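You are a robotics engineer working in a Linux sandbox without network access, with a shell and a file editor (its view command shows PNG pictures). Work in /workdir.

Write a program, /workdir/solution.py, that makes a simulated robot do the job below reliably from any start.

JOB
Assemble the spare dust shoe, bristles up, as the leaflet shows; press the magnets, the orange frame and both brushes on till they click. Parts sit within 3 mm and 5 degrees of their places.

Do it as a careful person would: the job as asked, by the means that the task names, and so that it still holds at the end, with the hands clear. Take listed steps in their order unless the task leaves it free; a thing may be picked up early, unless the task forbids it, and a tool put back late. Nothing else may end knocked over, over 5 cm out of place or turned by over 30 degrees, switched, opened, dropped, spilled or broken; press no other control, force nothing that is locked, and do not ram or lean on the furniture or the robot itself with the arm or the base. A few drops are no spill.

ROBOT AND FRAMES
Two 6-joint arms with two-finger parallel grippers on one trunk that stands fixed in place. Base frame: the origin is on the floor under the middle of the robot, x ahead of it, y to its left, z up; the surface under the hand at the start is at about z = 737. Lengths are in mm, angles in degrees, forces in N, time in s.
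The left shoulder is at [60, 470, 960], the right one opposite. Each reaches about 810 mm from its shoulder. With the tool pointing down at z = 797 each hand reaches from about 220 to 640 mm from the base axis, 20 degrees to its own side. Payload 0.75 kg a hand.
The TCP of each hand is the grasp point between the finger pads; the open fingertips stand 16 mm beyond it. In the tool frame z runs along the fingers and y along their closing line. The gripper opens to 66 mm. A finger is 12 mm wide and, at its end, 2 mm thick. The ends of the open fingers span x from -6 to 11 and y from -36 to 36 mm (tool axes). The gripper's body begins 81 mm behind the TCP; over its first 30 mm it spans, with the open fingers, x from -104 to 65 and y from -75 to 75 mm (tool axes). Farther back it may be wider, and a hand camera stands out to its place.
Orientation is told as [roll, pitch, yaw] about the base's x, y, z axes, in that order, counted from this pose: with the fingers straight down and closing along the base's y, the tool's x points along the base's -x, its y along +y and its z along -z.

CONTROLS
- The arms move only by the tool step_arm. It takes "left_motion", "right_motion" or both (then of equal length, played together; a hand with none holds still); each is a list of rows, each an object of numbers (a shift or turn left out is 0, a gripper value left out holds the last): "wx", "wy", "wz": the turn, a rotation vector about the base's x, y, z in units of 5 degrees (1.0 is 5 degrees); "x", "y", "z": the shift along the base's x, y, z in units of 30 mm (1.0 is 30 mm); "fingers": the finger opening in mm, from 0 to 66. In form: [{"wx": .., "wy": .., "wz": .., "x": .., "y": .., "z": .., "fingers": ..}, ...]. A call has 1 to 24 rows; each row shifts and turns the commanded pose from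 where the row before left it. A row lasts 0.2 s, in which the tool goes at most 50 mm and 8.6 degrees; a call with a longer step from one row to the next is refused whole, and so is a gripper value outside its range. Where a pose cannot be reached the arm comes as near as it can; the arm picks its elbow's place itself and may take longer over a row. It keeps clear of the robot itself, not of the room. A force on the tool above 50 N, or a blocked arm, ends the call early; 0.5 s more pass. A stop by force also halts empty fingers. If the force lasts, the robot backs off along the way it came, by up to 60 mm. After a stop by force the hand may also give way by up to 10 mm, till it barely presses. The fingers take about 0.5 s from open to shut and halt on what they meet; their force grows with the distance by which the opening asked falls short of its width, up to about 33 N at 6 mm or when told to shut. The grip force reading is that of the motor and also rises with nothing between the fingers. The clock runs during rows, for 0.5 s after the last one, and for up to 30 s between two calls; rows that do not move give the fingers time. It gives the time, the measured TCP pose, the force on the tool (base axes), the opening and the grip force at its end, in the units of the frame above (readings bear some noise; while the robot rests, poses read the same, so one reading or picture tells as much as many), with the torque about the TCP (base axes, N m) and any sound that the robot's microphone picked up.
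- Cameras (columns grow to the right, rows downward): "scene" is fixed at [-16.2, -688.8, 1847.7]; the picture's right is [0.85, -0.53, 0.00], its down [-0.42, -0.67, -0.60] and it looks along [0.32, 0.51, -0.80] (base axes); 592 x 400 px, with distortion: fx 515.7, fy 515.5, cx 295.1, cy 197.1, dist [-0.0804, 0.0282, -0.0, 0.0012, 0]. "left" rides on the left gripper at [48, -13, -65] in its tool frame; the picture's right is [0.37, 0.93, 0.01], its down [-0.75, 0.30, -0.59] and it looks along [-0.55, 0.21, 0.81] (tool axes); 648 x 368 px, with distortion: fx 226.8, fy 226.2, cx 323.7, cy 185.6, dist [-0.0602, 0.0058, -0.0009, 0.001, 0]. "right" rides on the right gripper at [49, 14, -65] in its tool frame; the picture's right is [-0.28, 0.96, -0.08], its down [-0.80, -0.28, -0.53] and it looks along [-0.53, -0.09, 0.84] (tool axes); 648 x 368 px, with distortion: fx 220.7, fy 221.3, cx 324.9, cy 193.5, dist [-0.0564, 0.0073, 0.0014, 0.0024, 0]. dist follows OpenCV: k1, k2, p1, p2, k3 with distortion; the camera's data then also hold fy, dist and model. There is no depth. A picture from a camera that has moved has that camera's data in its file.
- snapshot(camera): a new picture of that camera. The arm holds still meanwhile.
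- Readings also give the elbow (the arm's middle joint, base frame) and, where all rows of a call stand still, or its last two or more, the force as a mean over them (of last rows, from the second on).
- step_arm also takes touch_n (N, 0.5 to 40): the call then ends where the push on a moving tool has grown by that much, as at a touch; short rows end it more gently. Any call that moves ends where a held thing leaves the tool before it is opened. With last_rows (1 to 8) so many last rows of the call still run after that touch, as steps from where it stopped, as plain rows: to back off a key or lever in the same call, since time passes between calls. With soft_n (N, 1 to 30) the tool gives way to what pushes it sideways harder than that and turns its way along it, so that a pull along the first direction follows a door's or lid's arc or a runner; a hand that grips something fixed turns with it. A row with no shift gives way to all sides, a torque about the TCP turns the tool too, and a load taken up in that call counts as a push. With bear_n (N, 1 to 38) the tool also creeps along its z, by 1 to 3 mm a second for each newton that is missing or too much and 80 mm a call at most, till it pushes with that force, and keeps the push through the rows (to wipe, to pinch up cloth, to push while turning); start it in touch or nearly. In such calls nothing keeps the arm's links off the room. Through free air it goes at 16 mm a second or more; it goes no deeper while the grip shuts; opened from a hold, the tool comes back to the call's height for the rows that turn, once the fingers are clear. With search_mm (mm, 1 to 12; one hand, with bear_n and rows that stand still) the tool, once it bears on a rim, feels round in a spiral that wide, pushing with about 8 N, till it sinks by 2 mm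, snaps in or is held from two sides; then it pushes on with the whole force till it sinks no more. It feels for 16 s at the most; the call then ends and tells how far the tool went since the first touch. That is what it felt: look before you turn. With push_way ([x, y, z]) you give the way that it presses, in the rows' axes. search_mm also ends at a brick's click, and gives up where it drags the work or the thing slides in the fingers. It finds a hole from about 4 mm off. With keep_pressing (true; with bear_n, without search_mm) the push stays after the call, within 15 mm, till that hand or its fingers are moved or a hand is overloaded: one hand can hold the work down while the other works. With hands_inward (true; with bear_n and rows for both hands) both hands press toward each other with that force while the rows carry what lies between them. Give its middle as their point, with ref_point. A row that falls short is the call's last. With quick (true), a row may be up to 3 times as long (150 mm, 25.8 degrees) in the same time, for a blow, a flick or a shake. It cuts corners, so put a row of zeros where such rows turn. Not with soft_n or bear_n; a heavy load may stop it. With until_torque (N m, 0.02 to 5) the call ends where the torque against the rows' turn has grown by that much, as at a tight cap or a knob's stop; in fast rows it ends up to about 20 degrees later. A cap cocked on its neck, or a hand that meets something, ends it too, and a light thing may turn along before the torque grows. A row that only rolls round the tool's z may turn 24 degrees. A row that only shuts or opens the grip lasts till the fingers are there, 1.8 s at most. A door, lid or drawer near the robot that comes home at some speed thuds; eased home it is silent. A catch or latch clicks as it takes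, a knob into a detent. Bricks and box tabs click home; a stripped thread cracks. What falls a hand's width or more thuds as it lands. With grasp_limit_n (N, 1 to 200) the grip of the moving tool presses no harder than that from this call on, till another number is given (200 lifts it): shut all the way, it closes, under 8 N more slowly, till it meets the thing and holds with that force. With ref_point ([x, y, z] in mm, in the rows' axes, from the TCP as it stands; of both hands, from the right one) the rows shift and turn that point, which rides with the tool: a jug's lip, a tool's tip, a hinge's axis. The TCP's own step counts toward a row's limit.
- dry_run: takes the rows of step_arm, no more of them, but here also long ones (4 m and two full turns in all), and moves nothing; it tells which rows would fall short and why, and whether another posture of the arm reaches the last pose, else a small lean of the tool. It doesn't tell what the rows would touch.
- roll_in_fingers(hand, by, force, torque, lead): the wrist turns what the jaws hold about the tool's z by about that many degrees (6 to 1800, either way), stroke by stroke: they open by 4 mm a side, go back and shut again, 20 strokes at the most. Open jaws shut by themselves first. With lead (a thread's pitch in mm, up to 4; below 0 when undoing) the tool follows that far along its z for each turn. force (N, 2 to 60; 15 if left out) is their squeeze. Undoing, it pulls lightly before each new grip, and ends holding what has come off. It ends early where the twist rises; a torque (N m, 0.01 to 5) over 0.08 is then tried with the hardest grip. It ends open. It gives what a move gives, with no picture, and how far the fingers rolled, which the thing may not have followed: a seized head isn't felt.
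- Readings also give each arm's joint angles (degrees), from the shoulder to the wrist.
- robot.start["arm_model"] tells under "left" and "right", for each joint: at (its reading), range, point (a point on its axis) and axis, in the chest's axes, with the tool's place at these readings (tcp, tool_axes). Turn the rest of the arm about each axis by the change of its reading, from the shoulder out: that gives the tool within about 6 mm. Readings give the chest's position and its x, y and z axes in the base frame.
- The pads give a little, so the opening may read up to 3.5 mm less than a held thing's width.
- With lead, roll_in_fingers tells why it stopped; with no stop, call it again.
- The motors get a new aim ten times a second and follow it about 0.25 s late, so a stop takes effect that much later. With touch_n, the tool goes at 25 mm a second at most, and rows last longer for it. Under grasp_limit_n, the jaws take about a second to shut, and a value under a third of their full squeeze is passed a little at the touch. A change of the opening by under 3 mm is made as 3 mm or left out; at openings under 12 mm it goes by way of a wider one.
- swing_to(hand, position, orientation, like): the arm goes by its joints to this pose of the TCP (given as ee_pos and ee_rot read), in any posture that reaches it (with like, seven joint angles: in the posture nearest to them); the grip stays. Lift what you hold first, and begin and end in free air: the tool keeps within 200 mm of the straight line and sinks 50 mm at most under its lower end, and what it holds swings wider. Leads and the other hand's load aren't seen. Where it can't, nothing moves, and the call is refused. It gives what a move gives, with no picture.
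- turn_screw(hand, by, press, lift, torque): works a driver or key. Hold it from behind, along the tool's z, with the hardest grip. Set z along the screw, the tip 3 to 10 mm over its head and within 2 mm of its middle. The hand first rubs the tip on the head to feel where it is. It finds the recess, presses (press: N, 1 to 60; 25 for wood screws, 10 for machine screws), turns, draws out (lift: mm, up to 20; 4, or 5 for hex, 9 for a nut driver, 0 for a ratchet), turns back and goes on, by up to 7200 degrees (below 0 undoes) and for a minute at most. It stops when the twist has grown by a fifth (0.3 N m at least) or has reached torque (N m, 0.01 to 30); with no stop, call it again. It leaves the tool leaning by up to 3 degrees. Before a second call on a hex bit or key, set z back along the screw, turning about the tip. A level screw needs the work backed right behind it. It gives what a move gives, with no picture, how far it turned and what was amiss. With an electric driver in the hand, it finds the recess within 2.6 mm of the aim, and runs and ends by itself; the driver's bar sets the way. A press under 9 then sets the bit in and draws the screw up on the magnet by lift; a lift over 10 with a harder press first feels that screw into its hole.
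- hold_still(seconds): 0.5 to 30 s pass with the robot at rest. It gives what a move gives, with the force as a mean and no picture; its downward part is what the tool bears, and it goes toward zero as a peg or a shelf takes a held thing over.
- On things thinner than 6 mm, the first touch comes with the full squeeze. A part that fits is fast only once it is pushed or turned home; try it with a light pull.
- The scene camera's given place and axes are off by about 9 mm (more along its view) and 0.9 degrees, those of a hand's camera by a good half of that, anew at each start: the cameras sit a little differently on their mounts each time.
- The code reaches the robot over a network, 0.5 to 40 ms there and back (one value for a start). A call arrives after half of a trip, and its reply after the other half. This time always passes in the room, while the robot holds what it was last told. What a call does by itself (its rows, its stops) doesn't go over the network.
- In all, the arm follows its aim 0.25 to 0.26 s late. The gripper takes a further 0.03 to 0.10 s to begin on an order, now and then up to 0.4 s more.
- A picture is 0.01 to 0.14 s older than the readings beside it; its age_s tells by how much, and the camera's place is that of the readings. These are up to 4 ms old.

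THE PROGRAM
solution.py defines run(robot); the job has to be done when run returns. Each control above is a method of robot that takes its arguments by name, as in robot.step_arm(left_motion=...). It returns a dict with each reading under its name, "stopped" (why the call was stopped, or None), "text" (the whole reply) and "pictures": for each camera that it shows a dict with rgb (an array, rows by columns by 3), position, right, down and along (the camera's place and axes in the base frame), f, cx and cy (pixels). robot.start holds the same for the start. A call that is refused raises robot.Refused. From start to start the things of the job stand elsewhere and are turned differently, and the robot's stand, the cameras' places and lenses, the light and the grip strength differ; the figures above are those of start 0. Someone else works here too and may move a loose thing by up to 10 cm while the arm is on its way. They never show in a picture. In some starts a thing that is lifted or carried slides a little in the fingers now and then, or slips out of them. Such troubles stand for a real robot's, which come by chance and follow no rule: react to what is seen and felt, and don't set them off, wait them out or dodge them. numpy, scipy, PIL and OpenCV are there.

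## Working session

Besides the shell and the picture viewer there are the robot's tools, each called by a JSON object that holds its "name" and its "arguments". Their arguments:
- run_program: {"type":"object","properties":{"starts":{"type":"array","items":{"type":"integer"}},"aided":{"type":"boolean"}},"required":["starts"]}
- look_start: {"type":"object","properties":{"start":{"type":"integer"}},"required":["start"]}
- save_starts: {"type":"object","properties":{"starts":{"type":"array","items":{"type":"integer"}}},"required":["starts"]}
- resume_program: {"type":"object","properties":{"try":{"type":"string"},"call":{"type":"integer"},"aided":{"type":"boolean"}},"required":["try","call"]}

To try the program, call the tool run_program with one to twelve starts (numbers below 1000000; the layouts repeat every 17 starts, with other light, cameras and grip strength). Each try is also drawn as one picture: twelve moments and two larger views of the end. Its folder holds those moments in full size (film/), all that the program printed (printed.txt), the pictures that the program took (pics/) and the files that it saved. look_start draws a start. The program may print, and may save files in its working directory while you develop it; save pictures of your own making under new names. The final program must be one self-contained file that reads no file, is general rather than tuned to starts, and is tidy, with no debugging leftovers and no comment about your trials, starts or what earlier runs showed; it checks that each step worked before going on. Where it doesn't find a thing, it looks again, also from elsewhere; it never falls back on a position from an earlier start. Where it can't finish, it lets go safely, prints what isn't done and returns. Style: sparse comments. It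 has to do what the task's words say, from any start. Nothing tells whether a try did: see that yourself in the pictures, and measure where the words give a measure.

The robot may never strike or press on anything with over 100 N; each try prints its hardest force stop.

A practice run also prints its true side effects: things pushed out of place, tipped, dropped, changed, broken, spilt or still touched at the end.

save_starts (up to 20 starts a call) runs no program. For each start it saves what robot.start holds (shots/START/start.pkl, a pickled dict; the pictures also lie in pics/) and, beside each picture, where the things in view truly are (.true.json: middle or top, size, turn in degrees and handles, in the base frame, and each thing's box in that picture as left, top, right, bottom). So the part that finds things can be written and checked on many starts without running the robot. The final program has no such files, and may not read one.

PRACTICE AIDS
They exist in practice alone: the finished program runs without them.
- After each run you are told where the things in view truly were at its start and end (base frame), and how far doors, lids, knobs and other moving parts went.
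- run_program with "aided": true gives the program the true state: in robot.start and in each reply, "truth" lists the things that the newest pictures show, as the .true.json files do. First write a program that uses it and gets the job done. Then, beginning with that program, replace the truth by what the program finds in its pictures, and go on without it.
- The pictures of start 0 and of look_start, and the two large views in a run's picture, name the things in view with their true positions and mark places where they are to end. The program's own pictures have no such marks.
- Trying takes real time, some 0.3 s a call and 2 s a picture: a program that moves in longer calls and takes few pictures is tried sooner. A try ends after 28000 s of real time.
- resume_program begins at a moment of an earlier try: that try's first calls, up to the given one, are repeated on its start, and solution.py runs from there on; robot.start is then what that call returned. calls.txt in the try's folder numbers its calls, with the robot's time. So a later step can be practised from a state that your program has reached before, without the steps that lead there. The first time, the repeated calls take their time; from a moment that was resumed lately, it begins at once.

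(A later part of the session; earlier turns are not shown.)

```bash
cd /workdir && cat src/4_*.py
```

```text
# ---------------------------------------------------------------- pictures

CELL = 3.0
GRID = np.stack(np.meshgrid(np.arange(120, 840, CELL), np.arange(-450, 690, CELL), indexing='ij'), -1)
BRASS = 105.0


def ramp(value, low, high):
    return np.clip((value - low) / (high - low), 0, 1)


def disc(radius, cell=CELL):
    size = 2 * int(round(radius / cell)) + 1
    return cv2.getStructuringElement(cv2.MORPH_ELLIPSE, (size, size))


class View:
    """A picture from a hand's camera; its place follows the arm's calibration."""

    def __init__(self, arm, picture):
        self.arm, self.joints, self.opening = arm, arm.joints, arm.opening
        self.rgb = np.asarray(picture['rgb'], np.float32)
        self.focal = np.array([picture['f'], picture.get('fy', picture['f'])])
        self.centre = np.array([picture['cx'], picture['cy']])
        self.lens = np.array(picture.get('dist', np.zeros(5)), float)
        self.locate()
        self.load = [arm.load.at(self.tool @ arm.load.pose)] if arm.load else []

    def locate(self):
        self.tool = forward(self.arm.shoulder, self.joints + self.arm.offsets)[0]
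        self.pose = self.tool @ self.arm.mount
        self.eye = self.pose[:3, 3]
        self.fingers = Part('fingers', Fingers(self.opening), T=self.tool)

    def project(self, points):
        local = (points - self.eye) @ self.pose[:3, :3]
        depth = np.maximum(local[..., 2], 1)
        x, y = local[..., 0] / depth, local[..., 1] / depth
        r = np.minimum(x * x + y * y, 7)
        k1, k2, p1, p2, k3 = self.lens
        gain, near = 1 + r * (k1 + r * (k2 + r * k3)), r < 7
        return np.stack([x * gain + near * (2 * p1 * x * y + p2 * (r + 2 * x * x)),
                         y * gain + near * (p1 * (r + 2 * y * y) + 2 * p2 * x * y)], -1) * self.focal + self.centre

    def inside(self, pixels, border=3):
        return ((pixels > border) & (pixels < np.array(self.rgb.shape[1::-1]) - 1 - border)).all(-1)

    def sample(self, pixels, image=None):
        return cv2.remap(self.rgb if image is None else image, pixels.astype(np.float32), None, cv2.INTER_LINEAR,
                         borderMode=cv2.BORDER_REPLICATE)

    def hidden(self, points, things, margin=0.0):
        sight = self.eye - points
        length = norm(sight)[:, None]
        steps = np.minimum(np.r_[0.8, 1.6:60:1.8, 62:110:4], length)
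        samples = points[:, None] + sight[:, None] * (steps / length)[..., None]
        covered = np.zeros(len(points), bool)
        for thing in things:
            covered |= thing.distance(samples).min(1) < margin
        return covered

    def behind(self, thing, points, margin=1.0, depth=135):
        sight = points - self.eye
        length = norm(sight)[:, None]
        samples = self.eye + sight[:, None] * (np.minimum(np.linspace(12, depth, 62), length) / length)[..., None]
        return thing.distance(samples).min(1) < margin

    @cached_property
    def open_pixels(self):
        """1 where the fingers and their load leave the view free."""
        rows, columns = self.rgb.shape[:2]
        pixels = np.stack(np.meshgrid(np.arange(1.5, columns, 4), np.arange(1.5, rows, 4)), -1)
        K = np.array([[self.focal[0], 0, self.centre[0]], [0, self.focal[1], self.centre[1]], [0, 0, 1]])
        plain = cv2.undistortPoints(pixels.reshape(-1, 1, 2), K, self.lens).reshape(-1, 2)
        far = apply(self.pose, np.c_[plain, np.ones(len(plain))] * 250)
        free = ~self.behind(self.fingers, far, 1.5)
        for load in self.load:
            free &= ~self.behind(load, far, 5, 250)
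        return cv2.resize(free.reshape(pixels.shape[:2]).astype(np.float32), (columns, rows))

    @cached_property
    def colours(self):
        """For each kind of surface, how much each pixel looks like it, judged against the table."""
        rgb = cv2.GaussianBlur(self.rgb, (0, 0), 0.7)
        warm = greyness(rgb) - self.arm.table_tone
        bare = (np.abs(warm) < 12) & (rgb[..., 2] > 45) & (self.open_pixels > 0.9)
        red, green, blue = np.moveaxis(rgb / (np.median(rgb[bare], 0) if bare.sum() > 500 else 110), -1, 0)
        other, dim = np.maximum(ramp(warm, 14, 28), ramp(red, 1.55, 1.8)), ramp(blue, 0.62, 0.42)
        orange = ramp(warm, 80, 120) * ramp(red, 1.15, 1.45)
        return {'table': (1 - other) * (1 - dim), 'thing': other, 'orange': orange, 'dark': dim * (1 - orange),
                'white': other * ramp(np.minimum(green, blue + 0.2), 1.0, 1.25),
                'metal': other * ramp(warm, 130, 100) * ramp(green, 0.25, 0.4)}

    def plan(self, image, z):
        """An image laid on the map's grid at the level z, and how much each cell of it counts."""
        points = np.dstack([GRID, np.full(GRID.shape[:2], z)])
        pixels = self.project(points)
        sharp = (self.eye[2] - z) / norm(points - self.eye) ** 3 * 1e5
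        return self.sample(pixels, image.astype(np.float32)), self.sample(pixels, self.open_pixels) * self.inside(pixels) * sharp

    def edges_of(self, part, others=()):
        """The part's visible outline, as points, tangents and outward directions in its own frame."""
        points, tangents, outward = part.shape.outline(apply(inv(part.pose), self.eye) / part.scale)
        edge = points * part.scale, tangents, outward
        edge = chosen(edge, self.inside(self.project(apply(part.pose, edge[0]))))
        if isinstance(part.shape, Fingers) or not len(edge[0]):
            return edge
        world = apply(part.pose, edge[0])
        near = [other for other in [*others, *self.load]
                if other.name != part.name and norm(other.place - part.place) < 260]
        return chosen(edge, ~(self.hidden(world, [part], -0.15) | self.hidden(world, near, 0.5)
                              | self.behind(self.fingers, world)))

    def across(self, T, edge):
        """Pixels of an outline and its outward normals in the picture."""
        pixels = self.project(apply(T, edge[0]))
        along = self.project(apply(T, edge[0] + 0.05 * edge[1])) - pixels
        normals = along[..., ::-1] * [1, -1] / (norm(along)[..., None] + 1e-12)
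        out = self.project(apply(T, edge[0] + 0.05 * edge[2])) - pixels
        return pixels, normals * np.sign((out * normals).sum(-1))[..., None]

    def seek(self, pixels, normals, tone, radius):
        """For each outline point, the offset of the best matching edge along its normal, or nan."""
        steps = np.arange(-radius - 2.5, radius + 2.51, 0.25)
        profile = tone(self.sample(pixels[:, None] + normals[:, None] * steps[None, :, None]))
        slope = -4 * gaussian_filter1d(profile, 2.6, axis=1, order=1)
        peaks = (slope >= np.roll(slope, 1, 1)) & (slope > np.roll(slope, -1, 1)) & (np.abs(steps) <= radius)
        merit = np.where(peaks, slope, 0) * np.exp(-0.5 * (steps / radius) ** 2)
        best, row = merit.argmax(1).clip(1, len(steps) - 2), np.arange(len(pixels))
        a, b, c = slope[row, best - 1], slope[row, best], slope[row, best + 1]
        offset = steps[best] + 0.125 * (a - c) / np.minimum(a - 2 * b + c, -1e-6)
        return np.where((merit[row, best] > 0) & (b > 4.5), offset, np.nan)


class Match:
    """A part's pose fitted to the edges in pictures, near a prior pose with the given spread."""

    def __init__(self, views, part, spread, others=(), point=None, start=None, radii=(7, 4, 2.5, 1.5)):
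        point = part.middle if point is None else point
        prior = np.zeros((7, 7))
        prior[:6, :6] = np.diag(1 / np.square(spread)) if np.ndim(spread) == 1 else inv(spread)
        prior[6, 6] = 1 / 0.2 ** 2
        T, bloom = part.pose if start is None else start, 0.0
        self.camera, self.shape = views[0].pose, part.shape
        self.pose, self.share, self.count, self.error, self.information = T, 0.0, 0, 9.0, prior[:6, :6]
        for radius in radii:
            found, expected = [], 0
            for view in views:
                edge = view.edges_of(part.at(T), others)
                if len(edge[0]):
                    pixels, normals = view.across(T, edge)
                    offset = view.seek(pixels, normals, part.shape.tone, radius)
                    expected += len(offset)
                    found.append((view,) + chosen((edge[0], pixels + normals * offset[:, None], normals),
                                                  np.isfinite(offset)))
            if sum(len(item[1]) for item in found) < 6:
                self.share, self.count = 0.0, 0
                return
            for _ in range(4):
                J, miss = joined(*(self.linearised(T, point, *item) for item in found))
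                miss = miss - bloom
                weight = 1 / (1 + (miss / (radius / 4)) ** 2) / max(0.5, radius / 5) ** 2
                H = J.T @ (J * weight[:, None]) + prior
                step = np.linalg.solve(H, J.T @ (miss * weight) - prior @ np.r_[gap(part.pose, T, point), bloom])
                T, bloom = twisted(T, step[:6], point), bloom + step[6]
            self.pose, self.information = T, inv(inv(H)[:6, :6])
            self.count = int((np.abs(miss) < 0.8).sum())
            self.share, self.error = self.count / expected, float(np.median(np.abs(miss)))

    @property
    def sure(self):
        return self.share > 0.55 and self.count > (25 if self.shape.symmetry == 1 else 12)

    @staticmethod
    def linearised(T, point, view, points, targets, normals):
        world = apply(T, points)
        pixels = view.project(world)
        slope = ((view.project(world + 0.01 * np.eye(3)[:, None]) - pixels) * normals).sum(-1).T / 0.01
        return (np.c_[slope, np.cross(world - apply(T, point), slope), np.ones(len(world))],
                ((targets - pixels) * normals).sum(1))


class Blob:
    """A magnet's form and pose, from the patch that it makes against the table."""
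    step = 0.5

    def __init__(self, view, part, others, off):
        self.shape, self.pose, self.share = part.shape, part.pose, 0.0
        sight = part.place - view.eye
        axes, steps = np.linalg.svd([sight])[2][1:], np.arange(-off - 14, off + 14, self.step)
        rays = sight + np.stack(np.meshgrid(steps, steps), -1) @ axes
        for patch, free in self.patches(view, part, rays, others):
            ray = rays[patch].mean(0)
            if norm(ray - sight) > off + 5:
                continue
            for shape, yaw in [(Magnet(), 0)] + [(LyingMagnet(), yaw) for yaw in range(-90, 90, 3)]:
                T = part.pose @ turn('z', yaw * DEG)
                edge = apply(T, shape.outline(apply(inv(T), view.eye))[0] * part.scale) - view.eye
                offset = ray * edge[:, 2].mean() / ray[2] - edge.mean(0)
                plane = (edge + offset) @ axes.T * (sight @ sight) / ((edge + offset) @ sight)[:, None]
                hull = cv2.convexHull(np.int32(16 * (plane - steps[0]) / self.step))
                model = cv2.blur(cv2.fillConvexPoly(np.zeros(patch.shape), hull, 1, shift=4), (3, 3))
                share = (model * patch).sum() / ((model * model + patch - model * patch) * (0.3 + 0.7 * free)).sum()
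                if share > self.share:
                    self.shape, self.pose, self.share = shape, shift(*offset) @ T, share

    @property
    def sure(self):
        return self.share > 0.66

    def patches(self, view, part, rays, others):
        """The small grey patches among these rays, each with the rays that nothing else stands in."""
        pixels = view.project(view.eye + rays)
        ground = view.eye + rays * np.clip((part.pose[2, 3] - view.eye[2]) / rays[..., 2:], 1, 2)
        free = view.inside(pixels) & (view.sample(pixels, view.open_pixels) > 0.9)
        free[free] = ~view.hidden(ground[free], [other for other in others if other.distance(part.place) < 70], 1.5)
        if free.mean() < 0.2:
            return
        warm = greyness(cv2.GaussianBlur(view.sample(pixels), (0, 0), 0.9))
        warm -= np.percentile(warm[free], 40)
        thing = (warm > 17).astype(np.uint8)
        free &= cv2.dilate(cv2.erode(thing, disc(10, self.step)), disc(11.5, self.step)) == 0
        count, labels = cv2.connectedComponents(thing * free)
        for patch in (labels == label for label in range(1, count)):
            patch &= warm > 0.5 * np.percentile(warm[patch], 80).clip(0, BRASS)
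            if 25 < patch.sum() * self.step ** 2 < 240 and np.percentile(warm[patch], 30) < BRASS:
                yield patch, free


def contrast(view, part, poses, others=(), reach=1.5):
    """How well the part's outline, as seen at its present pose, meets edges at each of these poses."""
    edge = view.edges_of(part, others)
    if len(edge[0]) < 6:
        return np.zeros(len(poses))
    edge = chosen(edge, slice(None, None, len(edge[0]) // 70 + 1))
    pixels, normals = view.across(poses, edge)
    step = part.shape.tone(view.sample(pixels - reach * normals)) - part.shape.tone(view.sample(pixels + reach * normals))
    return (np.tanh(step / 30) * view.inside(pixels)).mean(1)


def along_spokes(view, grille):
    """The grille's pose, turned so that its x axis runs along one of the eight spokes."""
    angle = np.tile(np.arange(96) * np.pi / 48, 3)
    ring = np.c_[np.cos(angle), np.sin(angle)] * np.repeat([12, 14, 16], 96)[:, None]
    points = apply(grille.pose, np.c_[ring, np.full(len(ring), Grille.deck)] * grille.scale)
    pixels = view.project(points)
    shown = view.inside(pixels) & ~view.behind(view.fingers, points) & ~view.hidden(points + UP, [grille])
    if shown.sum() < 60:
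        return grille.pose
    tone = greyness(view.sample(pixels[None]))[0, shown]
    return grille.pose @ turn('z', np.angle((tone - tone.mean()) @ np.exp(8j * angle[shown])) / 8)


def spread(level, height, tilt, yaw):
    return np.array([level, level, height, tilt * DEG, tilt * DEG, yaw * DEG])


def vagueness(view, part, doubt, others=()):
    """How many mm a part may still be off after a match in this view."""
    edge = view.edges_of(part, others)
    J = Match.linearised(part.pose, Frame.middle, view, edge[0], *view.across(part.pose, edge))[0][:, :6]
    return np.sqrt(inv(np.diag(doubt ** -2) + J.T @ J / 8).diagonal() @ [1, 1, 0, 0, 0, NARROW_END ** 2])


def find_mount(views):
    """Moves the camera to where the fingers' outline shows it to sit; returns how sure that is."""
    view = copy(views[0])
    view.rgb = np.sqrt(np.mean([other.rgb ** 2 for other in views], 0))
    view.pose, view.eye = view.arm.mount, view.arm.mount[:3, 3]
    fingers = view.fingers.at(np.eye(4))
    steps = np.arange(-18, 18.1, 2.0)
    poses = shift(*np.array(list(itertools.product(steps, steps[1:-1], steps))).T)
    best = np.argsort(-contrast(view, fingers, poses, reach=2.5))[:6]
    match = max((Match([view], fingers, spread(6, 6, 0.4, 0.4), point=view.eye, start=poses[i]) for i in best),
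                key=lambda match: match.count - 20 * match.error)
    view.arm.mount = inv(match.pose) @ view.pose
    return match


def candidates(views, part, level, count=3, allowed=1.0):
    """The likeliest poses of a part on the table, by its colour inside and the table's around it."""
    shape = part.shape

    def merged(colour, heights, unseen):
        plans = [view.plan(view.colours[colour], level + z * part.scale) for view in views for z in heights]
        return ((sum(a * w for a, w in plans) + 0.02 * unseen) / (sum(w for _, w in plans) + 0.02)).astype(np.float32)

    inside = merged(shape.colour, shape.shows_at, 0.4)
    around = merged('table', [0], 0.4)
    half = 33 if shape.symmetry == 1 else 14
    x, y = np.mgrid[-half:half + 1, -half:half + 1] * CELL / part.scale
    yaws = np.arange(0, max(2 * np.pi / shape.symmetry, 0.01), (10 if shape.symmetry == 1 else 45) * DEG)
    scores = []
    for yaw in yaws:
        distance = shape.distance(x * np.cos(yaw) + y * np.sin(yaw) + shape.middle[0],
                                  y * np.cos(yaw) - x * np.sin(yaw), np.full(x.shape, 4.0))
        core, halo = ramp(distance, 1.5, -1.5), ramp(np.abs(distance - 8), 5, 3)
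        scores.append(cv2.filter2D(inside, -1, core / core.sum()) * cv2.filter2D(around, -1, halo / halo.sum()))
    best, which = np.max(scores, 0) * allowed, np.argmax(scores, 0)
    for _ in range(count):
        cell = np.unravel_index(best.argmax(), best.shape)
        if best[cell] > 0.12:
            yield best[cell], flat(*GRID[cell], level, yaws[which[cell]]) @ shift(-part.middle[0], 0, 0)
        best[norm(GRID - GRID[cell]) < 20] = 0


def sighting(view, part, level):
    """The body or the frame in one picture, while the camera's place is still uncertain."""
    matches = []
    for _, T in candidates([view], part, level, 2):
        for yaw in (0, np.pi):
            guess = part.at(twisted(T, np.r_[0, 0, 0, 0, 0, yaw], part.middle))
            matches.append(Match([view], guess, spread(20, 20, 5, 15), radii=(10, 10, 7, 7, 4, 4, 2.5, 1.5)))
    return max((match for match in matches if match.share > 0.75 and match.count > 90),
               key=lambda match: match.count, default=None)


def calibrate(mounts, sightings, level):
    """Fits both arms' errors, the table's level and the kit's scale to the sightings that agree."""
    names = sorted({part.name for _, part, _ in sightings})
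    latest = {part.name: match.pose for _, part, match in sightings}
    x = np.r_[level, 0.97, np.zeros(30), np.ravel([np.r_[latest[n][:2, 3], yaw_of(latest[n])] for n in names])]
    floor = np.diag(np.square(spread(0.35, 0.35, 0.12, 0.12)))
    used = [(view, part, inv(match.camera) @ match.pose, np.linalg.cholesky(inv(inv(match.information) + floor)).T)
            for view, part, match in sightings]

    def misses(x):
        rows, priors = [], [[(x[0] - level) / 20, (x[1] - 0.97) / 0.05]]
        for (arm, (mount, root)), values in zip(mounts.items(), x[2:32].reshape(2, 15)):
            arm.offsets, arm.shoulder = values[:6] * DEG, arm.told_shoulder + values[6:9]
            arm.mount = twisted(mount, np.linalg.solve(root, values[9:]), ORIGIN)
            priors.append(values / np.r_[0.8, 0.25, 0.5, 2.5, 2, 3, 5, 4, 1.2, np.full(6, 0.7)])
        for view, part, seen, root in used:
            camera = forward(view.arm.shoulder, view.joints + view.arm.offsets)[0] @ view.arm.mount
            px, py, yaw = x[32:].reshape(-1, 3)[names.index(part.name)]
            measured = camera @ pose(seen[:3, :3], seen[:3, 3] * x[1] / part.scale)
            rows.append(root @ gap(flat(px, py, x[0], yaw), measured, part.shape.middle * x[1]))
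        return np.array(rows), np.concatenate(priors)

    while True:
        x = least_squares(lambda x: np.append(*misses(x)), x, loss='soft_l1', f_scale=2, x_scale='jac', max_nfev=40).x
        errors = norm(misses(x)[0])
        if errors.max() < 7 or len(used) < 5:
            return x[0], x[1], [(view, part) for view, part, _, _ in used]
        used.pop(errors.argmax())
```

```bash
cd /workdir && cat src/5_*.py
```

```text
# ---------------------------------------------------------------- the bench

HOVER, CARRY, ROOM = 75.0, 28.0, 14.0
PLATFORM_EDGE, PLATFORM_TOP = 212.0, 838.0


def box(x0, x1, y, z0, z1):
    """Points on the skin of a box that lies evenly about y = 0."""
    axes = [np.linspace(a, b, int((b - a) / 22) + 2) for a, b in ((x0, x1), (-y, y), (z0, z1))]
    return np.array([p for p in itertools.product(*axes) if p[0] in (x0, x1) or abs(p[1]) == y or p[2] == z1])


HAND_SKIN = np.vstack([box(-30, 30, 75, -105, -65), box(-104, -40, 22, -135, -93), box(40, 66, 30, -85, -55),
                       box(-38, 38, 38, -225, -150)[::2]])


def finger_edges(opening):
    back = np.array([0, 6, 14, 26, 42, 62.0])
    x0, x1, y0, y1 = Fingers(opening).section(back)
    return np.vstack([np.c_[x, side * y, TIP[2] - back] for x in (x0, x1) for y in (y0, y1) for side in (1, -1)])


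def on_map(chart, points):
    cells = np.rint((points[..., :2] - GRID[0, 0]) / CELL).astype(int)
    return chart[cells[..., 0].clip(0, chart.shape[0] - 1), cells[..., 1].clip(0, chart.shape[1] - 1)]


class Bench:
    """The table, the kit on it and whatever else stands there."""

    def __init__(self, level, scale):
        self.level, self.scale = level, scale
        self.body = Part('body', Body(), scale)
        self.frame = Part('frame', Frame(), scale, seat=(0, 0, 16))
        self.brushes = [Part('wide brush', Brush(45, 1), scale, seat=(0, 0, 26)),
                        Part('narrow brush', Brush(47, -1), scale, seat=(0, 0, 26))]
        self.inserts = [Part('collar', Collar(), scale, seat=(0, 0, 4)),
                        Part('grille', Grille(), scale, seat=(SPAN, 0, 10))]
        self.magnets = [Part(name, LyingMagnet(), scale, seat=(*socket, 10))
                        for name, socket in zip(('first magnet', 'second magnet'), SOCKETS)]
        self.parts = [self.body, self.frame, *self.brushes, *self.inserts, *self.magnets]
        self.shoe = [self.body]
        self.fixed = np.zeros(GRID.shape[:2], np.float32)
        self.bare = np.ones(GRID.shape[:2], np.uint8)

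    def others(self, part):
        return [other for other in self.parts if other is not part and other.pose is not None]

    @property
    def anchor(self):
        """The part by which the shoe is best seen."""
        return self.frame if self.frame in self.shoe else self.body

    def loose(self):
        return [part for part in self.parts if part not in self.shoe]

    def askew(self, part):
        """Whether a loose part rests on something other than the table."""
        return part.pose[2, 3] > self.level + 2 or tilt_of(part.pose) > 2 * DEG

    def levelled(self, part, T):
        return flat(*T[:2, 3], self.level + part.seat[2, 3] * (part in self.shoe), yaw_of(T))

    def place(self, part, T):
        """Sets a part's pose; the parts of the shoe go together."""
        for member in self.shoe if part in self.shoe else [part]:
            member.pose = None
            if T is not None:
                member.pose = member.last = T @ inv(part.seat) @ member.seat

    def join(self, part):
        self.shoe.append(part)
        self.place(self.body, self.body.last)

    def footprint(self, part):
        """The distance of each cell of the map from a part."""
        return part.distance(np.dstack([GRID, np.full(GRID.shape[:2], part.pose[2, 3] + 4)]))

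    def chart(self, views):
        """Maps the free table, and the height of all that is no part, from where the table shows."""
        uncovered = []
        for view in views:
            uncovered.append(np.ones(view.rgb.shape[:2], np.float32))
            for part in self.others(None):
                pixels = view.project(apply(part.pose, part.volume(3)))
                mask = np.ones_like(uncovered[-1])
                mask[tuple(np.rint(pixels[view.inside(pixels, 0)]).astype(int).T[::-1])] = 0
                uncovered[-1] *= cv2.erode(mask, disc(2 + 4 * view.focal[0] / norm(part.place - view.eye), 1))

        def shows(z, benefit=-0.03):
            plans = [view.plan((view.colours['table'] - 0.35) * free, self.level + z) for view, free in zip(views, uncovered)]
            return (sum(vote * np.sqrt(weight) for vote, weight in plans) + benefit > 0).astype(np.uint8)

        nearest = np.min([self.footprint(part) for part in self.others(None)], 0)
        bare = cv2.morphologyEx(shows(0, 0.06 * (nearest < 50) - 0.03) | (nearest < 8), cv2.MORPH_OPEN, disc(6))
        patches = cv2.findContours(cv2.morphologyEx(cv2.morphologyEx(bare, cv2.MORPH_OPEN, disc(9)), cv2.MORPH_CLOSE, disc(45)),
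                                   cv2.RETR_EXTERNAL, cv2.CHAIN_APPROX_SIMPLE)[0]
        table = cv2.fillConvexPoly(np.zeros_like(bare), cv2.convexHull(max(patches, key=cv2.contourArea)), 1)
        self.bare = bare * table
        height = np.full(table.shape, 290.0)
        for z in (90, 70, 56, 44, 34, 26, 18):
            height[shows(z) > 0] = z
        # What hides much of the table, as a leaflet does, leans back from its foot.
        taken = (self.bare == 0) & (np.cumsum(cv2.erode(table, disc(15)), 0) > 0)
        depth = GRID[..., 0] - np.maximum.accumulate(GRID[..., 0] * ~taken)
        self.fixed = (np.minimum(height, 30 + 2.2 * depth) * taken).astype(np.float32)
        self.fixed[GRID[..., 0] < PLATFORM_EDGE] = PLATFORM_TOP - self.level

    def guesses(self, views, part, region=True):
        """Where a part may lie in these views, best first, each with a mark from 0 to 1."""
        others, found = self.others(part), []
        rivals = [other for other in others if part.shape.colour in ('metal', other.shape.colour)]
        allowed = cv2.morphologyEx(self.bare, cv2.MORPH_CLOSE, disc(30)) * region
        for other in rivals:
            allowed = allowed * (self.footprint(other) > 3)
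        for score, T in candidates(views, part, self.levelled(part, np.eye(4))[2, 3], 6, allowed):
            guess = part.at(T)
            if part.is_magnet:
                near = sorted(views, key=lambda view: norm(view.eye - guess.place) + 999 * ~view.inside(view.project(guess.place)))
                match = max((Blob(view, guess, others, 6) for view in near[:3]), key=lambda blob: blob.share)
            else:
                match = Match(views, guess, spread(5, 0.5, 0.1, 10), others, radii=(5, 4, 2.5, 2.5, 1.5))
            points = apply(match.pose, part.volume(4))
            if all((other.distance(points) < 0).mean() < 0.15 for other in rivals):
                found.append((score * match.share, self.levelled(part, match.pose)))
        return sorted(found, key=lambda guess: -guess[0])

    def match(self, view, part, T, off):
        """The best match for a part shifted and turned a little from a pose, at the same level."""
        part, others = part.at(T), self.others(part)
        if part.is_magnet:
            return Blob(view, part, others, off)
        steps = np.linspace(-off, off, 2 * int(off / 1.2) + 1)
        yaws = np.linspace(-off, off, 5) if part.shape.symmetry == 1 else [0]
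        starts = []
        for yaw in yaws:
            turned = twisted(T, np.r_[0, 0, 0, 0, 0, yaw * DEG], part.middle)
            poses = shift(*np.array(list(itertools.product(steps, steps))).T, 0) @ turned
            scores = contrast(view, part.at(turned), poses, others, reach=2.0)
            starts.append((scores.max(), poses[scores.argmax()]))
        doubt = spread(off / 2, 0.02, 0.01, max(yaws[-1] / 2, 0.01))
        return max((Match([view], part, doubt, others, start=start, radii=(4, 2.5, 1.5))
                    for start in (T, max(starts, key=lambda item: item[0])[1])), key=lambda match: match.share)

    def identify(self, view, part, T):
        """Places a part that lies somewhere near a pose, flat or on what stands there; False if it is not seen."""
        starts = [self.levelled(part, T)] + [T for _, T in self.guesses([view], part, around(part.at(T).place, 35))[:2]]
        level = [self.match(view, part, start, 6) for start in starts]
        leaning = []
        for start in starts if not part.is_magnet and (part not in self.shoe or len(self.shoe) == 1) else []:
            rest = on_map(self.skyline(), apply(start, part.volume(4))).max() - self.level
            leaning += [Match([view], part.at(raised(start, z)), spread(5, 5, 6, 6), self.others(part),
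                              radii=(10, 7, 7, 4, 4, 2.5, 1.5)) for z in (rest - 4, rest / 2) if 0 < rest < 80]
        match = max((match for match in level + leaning if match.sure),
                    key=lambda match: match.share + 0.12 * (match in level), default=None)
        if match:
            part.shape = match.shape
            flat_on_table = norm(gap(self.levelled(part, match.pose), match.pose, part.middle) / spread(9, 3, 3, 9)) < 1
            self.place(part, self.levelled(part, match.pose) if flat_on_table else match.pose)
        return bool(match)

    def track(self, view, part, off):
        """Updates a part that lies about where it was; returns the match, or None if it is not seen there."""
        match = self.match(view, part, part.pose, off)
        if not match.sure or type(match.shape) is not type(part.shape):
            return None
        self.place(part, twisted(part.pose, gap(part.pose, match.pose, part.middle) * [1, 1, 0, 0, 0, 1], part.middle))
        if isinstance(part.shape, Grille):
            part.pose = along_spokes(view, part)
        return match

    def follow(self, view, part, off):
        """Tracks a loose part, or the shoe by whichever of its large parts shows; True if it was seen."""
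        marks = [mark for mark in (self.frame, self.body, *self.brushes) if mark in self.shoe]
        return any(self.track(view, mark, off) for mark in (marks if part in self.shoe else [part]))

    def surprise(self, view):
        """What has changed, if the view shows the table in a part's place or a thing on the free table."""
        table = (view.colours['table'] * view.open_pixels).astype(np.float32)
        for part in self.others(None):
            if part.shape.colour != 'metal' and norm(part.place - view.eye) < 320:
                points = apply(part.pose, part.volume(2.5))
                pixels = view.project(points[part.distance(points) < -1.2][None, ::3])
                if np.mean(view.sample(pixels, table) * view.inside(pixels)) > 0.35:
                    return f'the {part.name} has moved'
        thing, weight = view.plan(view.colours['thing'], self.level)
        new = (thing > 0.8) & (weight > 0.5) & (cv2.erode(self.bare, disc(12)) > 0)
        cells = np.c_[GRID[new], np.full(new.sum(), self.level + 1)]
        rays = cells[:, None] + (view.eye - cells)[:, None] * np.linspace(0, 1, 50)[:, None]
        new[new] = headroom(cv2.dilate(self.skyline(), disc(12)), rays) > 0
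        new = cv2.morphologyEx(new.astype(np.uint8), cv2.MORPH_OPEN, disc(6))
        return 'something stands on the free table' if new.sum() > 50 else None

    def skyline(self, skipped=()):
        """The height of everything but the skipped parts."""
        heights = self.fixed.copy()
        for part in self.others(None):
            if part not in skipped:
                top = part.pose[2, 3] - self.level + getattr(part.shape, 'top', part.shape.height) * part.scale
                heights = np.maximum(heights, np.float32(top) * (self.footprint(part) < 1.5))
        return heights + np.float32(self.level)

    def spots(self, part, count, region=True, skipped=()):
        """Poses with room for a part in a region of the table."""
        skipped = [other for other in self.parts if other.name == part.name or other in skipped]
        free = cv2.erode(self.bare, disc(ROOM)) * region * (self.skyline(skipped) < self.level + 1)
        room = cv2.distanceTransform(free.astype(np.uint8), cv2.DIST_L2, 5) * CELL
        if room.max() <= ROOM:
            raise Failed(f'no room for the {part.name}')
        points = part.volume(6)
        cells = RANDOM.choice(GRID[room > ROOM], 12000)
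        poses = flat(*cells.T, self.level, RANDOM.uniform(-np.pi, np.pi, len(cells))) @ shift(-part.middle[0], 0, 0)
        return poses[on_map(room, apply(poses, points[points[:, 2] < 1][::2])).min(1) > ROOM][:count]

    def detour(self, part, spots):
        """The cost of carrying a part to each spot and on to the body, and of leaving it near an edge."""
        places = apply(spots, part.middle)
        edge = on_map(cv2.distanceTransform(self.bare, cv2.DIST_L2, 5) * CELL, places)
        return (norm(places - part.place) + norm(places - self.body.last[:3, 3])) / 600 + 0.8 * ramp(edge, 110, 30)


def around(point, radius):
    return norm(GRID - point[:2]) < radius


def headroom(chart, points):
    return (points[..., 2] - on_map(chart, points)).min(-1)


class Grips:
    """The ways to hold a part, as tool poses in its frame, leaning about the closing line."""

    def __init__(self, bench, part, grips=None, leans=(0, -12, 12, -24, 24, -36, 36), margin=16):
        rows = itertools.product(part.shape.grips if grips is None else grips, (0, np.pi), leans)
        x, y, z, across, width, half_turn, lean = np.array([(*grip, a, b * DEG) for grip, a, b in rows]).T
        self.poses = (flat(x * part.scale, y * part.scale, z * part.scale, across + half_turn - np.pi / 2)
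                      @ shift(3 * np.sin(lean), 0, 4.9 * np.abs(np.sin(lean))) @ turn('y', -lean) @ DOWN @ shift(*-TIP))
        self.bench, self.lean, self.width = bench, np.abs(lean), width * part.scale
        self.strain = 0.025 * np.hypot(x - part.shape.middle[0], y)
        self.fingers = np.array([finger_edges(min(w + margin, WIDE_OPEN)) for w in self.width])

    def costs(self, arm, poses, skipped, only=True):
        """How awkward each grip is with the part at each pose; infinite where the hand does not get there."""
        tools = np.asarray(poses)[:, None] @ self.poses
        q = arm.solve(tools)
        fits = in_range(q, 3 * DEG) & in_range(arm.solve(raised(tools, HOVER)), 1 * DEG) & only
        skyline = self.bench.skyline(skipped[:1])
        skin = apply(tools[fits], HAND_SKIN)
        fingers = apply(tools[fits], self.fingers[np.nonzero(fits)[1]])
        clear = ((headroom(cv2.dilate(skyline, disc(15)), skin) > 7)
                 & (headroom(cv2.dilate(self.bench.skyline(skipped), disc(6)), fingers) > 0))
        cost = np.full(fits.shape, np.inf)
        crowded = sum(0.4 * ramp(headroom(cv2.dilate(skyline, disc(room)), skin), 12, 0) for room in (30, 54))
        cost[fits] = np.where(clear, crowded, np.inf)
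        return (cost + 0.5 * ramp(q[..., 2], 62 * DEG, 39 * DEG) + 0.5 * ramp(q[..., 4], 35 * DEG, 17 * DEG)
                + 0.2 * ramp(np.abs(q[..., 5]), 90 * DEG, 170 * DEG) + 0.3 * np.abs(q[..., 3]))
```

```bash
cd /workdir && cat src/6_*.py src/7_*.py
```

```text
# ---------------------------------------------------------------- looking and moving

TABLE_GUESS = 740.0


class Changed(Failed):
    """The bench no longer looks as mapped."""


def cheapest(costs):
    return np.unravel_index(costs.argmin(), costs.shape)


class Hands:
    """Both arms at the bench; one works while the other waits beside its shoulder."""

    def __init__(self, robot):
        self.robot = robot
        self.arms = [Arm(robot, 'left'), Arm(robot, 'right')]
        self.bench = Bench(TABLE_GUESS, 0.97)
        self.working, self.wary = None, True

    def look(self, arm):
        arm.read(self.robot.hold_still(seconds=0.5))
        reply = self.robot.snapshot(camera=arm.side)
        arm.listen(reply)
        return View(arm, reply['pictures'][arm.side])

    def costs(self, grips, poses, skipped, only=(True, True)):
        """By arm, pose and grip; a little chance keeps a second try from repeating the first."""
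        costs = np.array([grips.costs(arm, poses, skipped, use) for arm, use in zip(self.arms, only)])
        return costs + RANDOM.uniform(0, 0.15, (2, 1, len(grips.poses)))

    def route(self, arm, stations):
        """Joint positions through these stations, lifted over what is in the way; None if that fails."""
        held = apply(arm.load.pose, arm.load.volume(8)) if arm.load else finger_edges(WIDE_OPEN)
        skin = np.vstack([HAND_SKIN, finger_edges(arm.opening), finger_edges(0), held])
        pace = np.array([2.2, 2.2, 3, 6, 4, 8] if arm.load else [4, 4, 5, 8, 6, 8]) * DEG
        path = []
        for a, b in zip(stations, stations[1:]):
            count = int(np.abs((b - a) / pace).max()) + 2
            path += [a + (b - a) * (k + 1) / count for k in range(count)]
        tools = np.array([forward(arm.shoulder, q + arm.offsets)[0] for q in path])
        room = headroom(cv2.dilate(self.bench.skyline(), disc(18)), apply(tools, skin))
        lifts = maximum_filter1d(np.clip(22 - room, 0, None), 5)
        path = arm.solve(np.array([raised(arm.pose, lifts[0]), *raised(tools, lifts),
                                   *raised(tools[-1], np.arange(0, lifts[-1] + 1, 15)[::-1])]))
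        return path if lifts.max() < 110 and in_range(path, -5 * DEG).all() else None

    def go(self, arm, goal):
        """Takes a hand through free air to a pose."""
        if self.working not in (None, arm):
            self.park(self.working)
        self.working = arm
        ends = [arm.joints, arm.solve(goal)]
        drawn_in = [np.r_[q[0], np.array([5, 88, 0, 87]) * DEG, q[5]] for q in ends]
        for stations in (ends, [ends[0], *drawn_in, ends[1]]):
            path = self.route(arm, stations)
            if path is not None:
                return arm.follow(path, fingers=None if arm.load else WIDE_OPEN)
        raise Failed(f'no free way for the {arm.side} hand')

    def park(self, arm):
        self.working = None
        self.go(arm, shift(300, arm.shoulder[1], 1020) @ DOWN)
        self.working = None

    def overview(self, arm):
        y, yaw = (230, -15) if arm.side == 'left' else (-120, 15)
        views = []
        for x, z, pitch in ((250, 980, 0), (370, 980, 0), (480, 950, -18)):
            self.go(arm, shift(x, y, z) @ turn('y', pitch * DEG) @ turn('z', yaw * DEG) @ DOWN)
            views.append(self.look(arm))
        return views

    def look_round(self, arm, target):
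        """Views of a point from postures that differ in every joint."""
        views, sign = [], 1 if arm.side == 'left' else -1
        bearing = np.arctan2(*(target - arm.shoulder)[1::-1])
        for reach, swing, spin, height in ((400, 0, 0, 330), (540, -14, -70, 390), (540, 8, 60, 390), (545, 0, 150, 350)):
            wrist = apply(flat(*arm.shoulder[:2], target[2], bearing + sign * swing * DEG), [reach, 0, height])
            sight = (target - wrist) / norm(target - wrist)
            axis = np.cross(sight, UP)
            lean = pose(rot(axis / norm(axis) * np.arccos(-sight[2])), wrist + HAND * sight)
            goal = lean @ turn('z', bearing + sign * spin * DEG) @ DOWN
            if in_range(arm.solve(goal)):
                self.go(arm, goal)
                views.append(self.look(arm))
        return views

    def survey(self):
        """Calibrates both arms on the body and the frame; returns the views taken."""
        marks = [self.bench.body, self.bench.frame]
        views, mounts, sightings = [], {}, []

        def note(new):
            views.extend(new)
            for view, part in itertools.product(new, marks):
                match = sighting(view, part, TABLE_GUESS)
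                if match:
                    sightings.append((view, part, match))

        for arm in self.arms:
            self.park(arm)
        for arm in self.arms:
            new = self.overview(arm)
            information = find_mount(new).information
            mounts[arm] = arm.mount, np.linalg.cholesky(information).T
            tones = []
            for view in new:
                view.locate()
                tone, weight = view.plan(greyness(cv2.blur(view.rgb, (3, 3))), TABLE_GUESS)
                tones.append(tone[(weight > 0.1) & (np.abs(GRID - [420, 110]) < [110, 270]).all(-1)])
            arm.table_tone = np.median(np.concatenate(tones))
            note(new)
        target = np.mean([part.at(T).place for part in marks for _, T in candidates(views, part, TABLE_GUESS, 1)], 0)
        for arm in self.arms[::-1]:
            note(self.look_round(arm, target))
        level, scale, _ = calibrate(mounts, sightings, TABLE_GUESS)
        self.bench = Bench(level, scale)
        for view in views:
            view.locate()
        return views

    def close_look(self, place, distance):
        """A view of a place on the bench from near by, or None."""
        mark = Part('mark', Magnet(), T=shift(*place[:2], max(place[2], self.bench.level + 10)))
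        grips = Grips(self.bench, mark, wall_grips(0, 0, range(0, 180, 15), 0, 50), np.arange(-48, 49, 12))
        grips.poses = grips.poses @ shift(0, 0, -distance)
        costs = self.costs(grips, [mark.pose], [])[:, 0] + 1.5 * grips.lean
        for cost, arm in zip(costs, self.arms):
            sights = (grips.poses @ arm.mount)[:, None, :3, 3] * np.linspace(0.1, 1, 40)[:, None]
            cost += 2 * (headroom(cv2.dilate(self.bench.skyline(), disc(9)), mark.pose[:3, 3] + sights) < 0)
            cost += 0.3 * (arm is not self.working) + 5 * bool(arm.load)
        k, index = cheapest(costs)
        if not np.isfinite(costs[k, index]):
            return None
        self.go(self.arms[k], mark.pose @ grips.poses[index])
        return self.look(self.arms[k])

    def confirm(self, part, T, views):
        """Looks closely whether a part lies near a pose; if so, it is placed there."""
        view = self.close_look(part.at(self.bench.levelled(part, T)).place, 110 if part.shape.symmetry == 1 else 70)
        views += filter(None, [view])
        return view is not None and self.bench.identify(view, part, T)

    def blind_spot(self, views, near, avoided):
        """The place where the most table is yet to be seen, the nearer to a point the sooner."""
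        bench = self.bench
        plans = [view.plan(view.colours['table'], bench.level) for view in views]
        unseen = ramp(np.max([(table > 0.7) * weight for table, weight in plans], 0), 1.0, 0.0)
        unseen *= cv2.morphologyEx(bench.bare, cv2.MORPH_CLOSE, disc(24)) * (bench.fixed < 60)
        for part in bench.others(None):
            unseen *= bench.footprint(part) > 3
        unseen = cv2.blur(unseen ** 3, (7, 7)) / (1 + (norm(GRID - near[:2]) / 120) ** 2)
        for place in avoided:
            unseen *= ~around(place, 50)
        return np.r_[GRID[cheapest(-unseen)], bench.level]

    def find(self, part, views, patience=0):
        """Looks for a part where it was last, then where the views suggest, then where they showed nothing."""
        self.bench.place(part, None)
        if part.last is not None and self.confirm(part, part.last, views):
            return True
        near = np.mean([other.place for other in self.bench.others(None)], 0) if part.last is None else part.last[:3, 3]
        refuted, searched = [], []
        while True:
            guesses = [T for mark, T in self.bench.guesses(views, part)
                       if mark > 0.15 + 0.15 * sum(norm(part.at(T).place - place) < 15 for place in refuted)]
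            if guesses and len(refuted) < 4 + len(searched):
                if self.confirm(part, guesses[0], views):
                    return True
                refuted.append(part.at(guesses[0]).place)
            elif len(searched) < patience:
                searched.append(self.blind_spot(views, near, searched))
                views += filter(None, [self.close_look(searched[-1], 130)])
            else:
                return False

    def lay_out(self):
        """Calibrates, finds the kit and maps the table."""
        views = self.survey()
        bench = self.bench
        for part in bench.parts:
            bench.place(part, next((T for mark, T in bench.guesses(views, part) if mark > 0.15), None))
        bench.chart(views)
        for part in bench.parts:
            self.find(part, views, 8)
        bench.chart(views)

    def look_over(self):
        return [view for arm in sorted(self.arms, key=lambda arm: arm is not self.working) for view in self.overview(arm)]

    def take_stock(self):
        """Looks the whole bench over and finds what has moved; True if anything had."""
        bench, views = self.bench, self.look_over()
        doubtful = {part: part.pose for part in [bench.anchor, *bench.loose()] if part.pose is None or part.is_magnet
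                    or Match(views, part, spread(0.7, 0.3, 0.1, 0.5), bench.others(part), radii=(1.5,)).share < 0.5}
        for part in doubtful:
            if not part.is_magnet:
                bench.place(part, None)
        for part in sorted(doubtful, key=lambda part: (part.is_magnet, doubtful[part] is None)):
            self.find(part, views)
        return any(T is None or part.pose is None or norm(part.at(T).place - part.place) > 8 for part, T in doubtful.items())


# ---------------------------------------------------------------- handling

REGRIP_COST = 1.2
LEANING_REACH = 720.0
TIPPING_TURN = 80 * DEG


class Handling(Hands):
    """Picking parts up and putting them down."""

    def watch(self, arm, part=None, off=6.0):
        """Looks whether all is as mapped, and brings the load and one part up to date; True if that was seen."""
        view = self.look(arm)
        if arm.load:
            self.measure_load(view)
        seen = part is not None and self.bench.follow(view, part, off)
        change = self.wary and self.bench.surprise(view)
        if change:
            raise Changed(change)
        return seen

    def pick(self, arm, part, grips, index):
        bench, grip, width = self.bench, grips.poses[index], grips.width[index]
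        round_part, planned, askew = part.shape.symmetry == np.inf, yaw_of(part.pose), bench.askew(part)

        def goal():
            return part.pose @ turn('z', (planned - yaw_of(part.pose)) * round_part) @ grip

        self.go(arm, raised(goal(), HOVER - 40) @ shift(0, 0, -40))
        if not (self.watch(arm, part) or askew) or abs(wrap(yaw_of(part.pose) - planned)) > 25 * DEG:
            bench.place(part, None)
            raise Failed(f'the {part.name} is not where it was')
        arm.line(raised(goal(), part.shape.height + 10 - apply(grip, TIP)[2]), fingers=width + 16)
        self.watch(arm, part, 3)
        arm.line(raised(goal(), 8))
        arm.settle(goal(), within=1.3)
        arm.fingers(0)
        if abs(arm.opening - width + 1) > (2.2 if part.shape.colour == 'metal' and not askew else 6):
            bench.place(part, bench.levelled(part, part.pose))
            bench.place(part, None)
            self.release(arm, width)
            raise Failed(f'the fingers missed the {part.name}')
        held = inv(arm.pose) @ part.pose
        held[1, 3] -= apply(inv(arm.pose) @ goal(), TIP)[1]
        arm.load, arm.load_width, arm.slipped = part.at(held), arm.opening, False
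        bench.place(part, None)
        if part.shape.colour != 'metal':
            self.measure_load(self.look(arm))
        arm.line(raised(arm.pose, CARRY))
        self.feel_load(arm)

    def held_part(self, arm):
        return next(part for part in self.bench.parts if part.name == arm.load.name)

    def feel_load(self, arm):
        part = self.held_part(arm)
        part.last = arm.pose @ arm.load.pose
        if arm.slipped or arm.opening < arm.load_width - max(3.5, 0.4 * arm.load_width):
            arm.load, arm.slipped = None, False
            raise Failed(f'the {part.name} slipped out')

    def measure_load(self, view):
        """Updates how the load sits in the fingers, where it shows beside them."""
        arm, load = view.arm, view.load[0]
        self.feel_load(arm)
        if load.shape.colour == 'metal':
            return
        axes = np.kron(np.eye(2), view.tool[:3, :3])

        def fitted(slide, radii):
            doubt = np.diag(np.square([slide, 0.5, slide, 1 * DEG, 2 * slide * DEG, 2 * DEG]))
            return Match([view], load, axes @ doubt @ axes.T, point=apply(inv(arm.load.pose), TIP), radii=radii)

        match = fitted(0.5, (4, 2.5, 1.5))
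        if match.share < 0.7:
            match = max(match, fitted(3, (12, 8, 5, 2.5, 1.5)), fitted(5, (25, 18, 12, 8, 5, 2.5, 1.5)),
                        key=lambda other: other.share + 0.15 * (other is match))
        if match.share > 0.55 and match.count > 12:
            arm.load.pose = inv(view.tool) @ match.pose

    def release(self, arm, width, height=HOVER):
        arm.load = None
        arm.fingers(width + 12)
        arm.line(raised(arm.pose, height))

    def put(self, arm, place):
        part = self.held_part(arm)
        self.go(arm, raised(place @ inv(arm.load.pose), CARRY))
        self.watch(arm)
        goal = place @ inv(arm.load.pose)
        arm.line(raised(goal, 8))
        arm.line(raised(goal, -0.7), pace=3, free=False)
        self.feel_load(arm)
        part.shape = arm.load.shape
        self.bench.place(part, place)
        self.release(arm, arm.load_width + 4)

    def set_down(self, arm):
        """Puts what a hand holds on a near piece of the table that it sees to be free."""
        view = self.look(arm)
        table, weight = view.plan(view.colours['table'], self.bench.level)
        spots = self.bench.spots(arm.load, 900, (table > 0.5) | (weight < 0.1))
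        grips = Grips(self.bench, arm.load, [(0, 0, 0, 0, arm.load_width)], [0])
        grips.poses[:] = inv(arm.load.pose)
        costs = (grips.costs(arm, raised(spots, 4), [])[:, 0] + 3 * self.bench.detour(view.load[0], spots)
                 + 2 * (on_map(weight, apply(spots, arm.load.middle)) < 0.1))
        if not np.isfinite(costs.min(initial=np.inf)):
            raise Failed(f'no place to set the {arm.load.name} down')
        self.put(arm, spots[costs.argmin()])

    def relocate(self, part, spots, extra, limit=np.inf):
        """Moves a part to the cheapest of these spots; False if none comes under the limit."""
        grips, beneath = Grips(self.bench, part), self.bench.shoe if self.bench.askew(part) else []
        taking = self.costs(grips, [part.pose], [part])
        if not np.isfinite(taking.min()):
            taking = self.costs(grips, [part.pose], [part, *beneath])
        costs = (taking + 0.5 * grips.lean + grips.strain + self.costs(grips, spots, [part], np.isfinite(taking))
                 + np.reshape(extra, (-1, 1)))
        if not costs.min(initial=np.inf) < limit:
            return False
        k, spot, index = cheapest(np.where(costs < limit, costs, np.inf) + self.bench.detour(part, spots)[:, None])
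        self.pick(self.arms[k], part, grips, index)
        self.put(self.arms[k], spots[spot])
        return True

    def set_aside(self, part, region=True):
        """Moves a part to a region of the table, if it can be near the arm that works on the shoe."""
        spots = self.bench.spots(part, 400, region)
        shoulder = min((arm.shoulder for arm in self.arms), key=lambda point: norm(point - self.bench.body.last[:3, 3]))
        return self.relocate(part, spots, 1.5 * ramp(norm((apply(spots, part.middle) - shoulder)[:, :2]), 500, 720))

    def make_room(self, part):
        """Moves away the neighbour that is most in the way; the body only while little is fitted to it."""
        bench = self.bench
        distance = bench.footprint(part)
        movable = bench.loose() + [bench.body] * (len(bench.shoe) <= 3)
        nearness = {other: distance[bench.footprint(other) < 3].min() - other.shape.height / 2
                    for other in movable if other.name != part.name and other.pose is not None}
        for other in sorted(nearness, key=nearness.get):
            if nearness[other] < 70 and self.set_aside(other, distance > 55 + other.shape.height):
                return
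        raise Failed(f'the hands cannot get at the {part.name}')

    def fetch(self, part, grips, using):
        """Picks a part up with a grip that suits its use (costs by arm and grip) and returns which.

        Where that is not to be had, it shifts the part or a neighbour instead and returns None.
        """
        direct = self.costs(grips, [part.pose], [part])[:, 0] + using
        if direct.min() > using.min() + REGRIP_COST:
            within_reach = around(self.arms[cheapest(using)[0]].shoulder, LEANING_REACH + part.middle[0])
            spots = self.bench.spots(part, 600, within_reach)
            later = (self.costs(grips, spots, [part], using < using.min() + 2.5) + using[:, None]).min((0, 2))
            usable = np.isfinite(later)
            if self.relocate(part, spots[usable], later[usable] + REGRIP_COST, direct.min()):
                return None
        if not np.isfinite(direct.min()):
            return self.make_room(part)
        k, index = cheapest(direct)
        self.pick(self.arms[k], part, grips, index)
        return k, index

    def stand(self, magnet, next_grips, next_use):
        """Takes a lying magnet with the hand leaning one way and sets it upright leaning the other."""
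        grips = Grips(self.bench, magnet, magnet.shape.grips[:1], (-44, -39, -34, 34, 39, 44))
        ahead = np.sign(grips.poses[:, 0, 2])
        grips.poses = shift(-2.5 * ahead, 0, 0) @ grips.poses
        upright = Part(magnet.name, Magnet(), magnet.scale)
        spots = self.bench.spots(upright, 600)
        costs = np.full((2, len(spots), len(ahead)), np.inf)
        turns = {}
        for sign in (1, -1):
            turns[sign] = shift(0, 0, 8.3 * magnet.scale) @ turn('y', sign * TIPPING_TURN) @ shift(*-magnet.middle)
            costs = np.minimum(costs, self.costs(grips, spots @ turns[sign], [magnet], [ahead == sign] * 2))
        onward = self.costs(next_grips, spots, [magnet], next_use < next_use.min() + 0.5) + next_use[:, None]
        costs += (np.minimum(onward.min((0, 2)) - next_use.min(), 2.5) + self.bench.detour(magnet, spots))[:, None]
        costs += 0.5 * (grips.poses[:, 2, 0] < 0)
        if not np.isfinite(costs.min()):
            raise Failed(f'no place to stand the {magnet.name}')
        taken = self.fetch(magnet, grips, costs.min(1))
        if taken:
            k, index = taken
            arm = self.arms[k]
            arm.load = upright.at(arm.load.pose @ inv(turns[ahead[index]]))
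            self.put(arm, spots[costs[k, :, index].argmin()])
```

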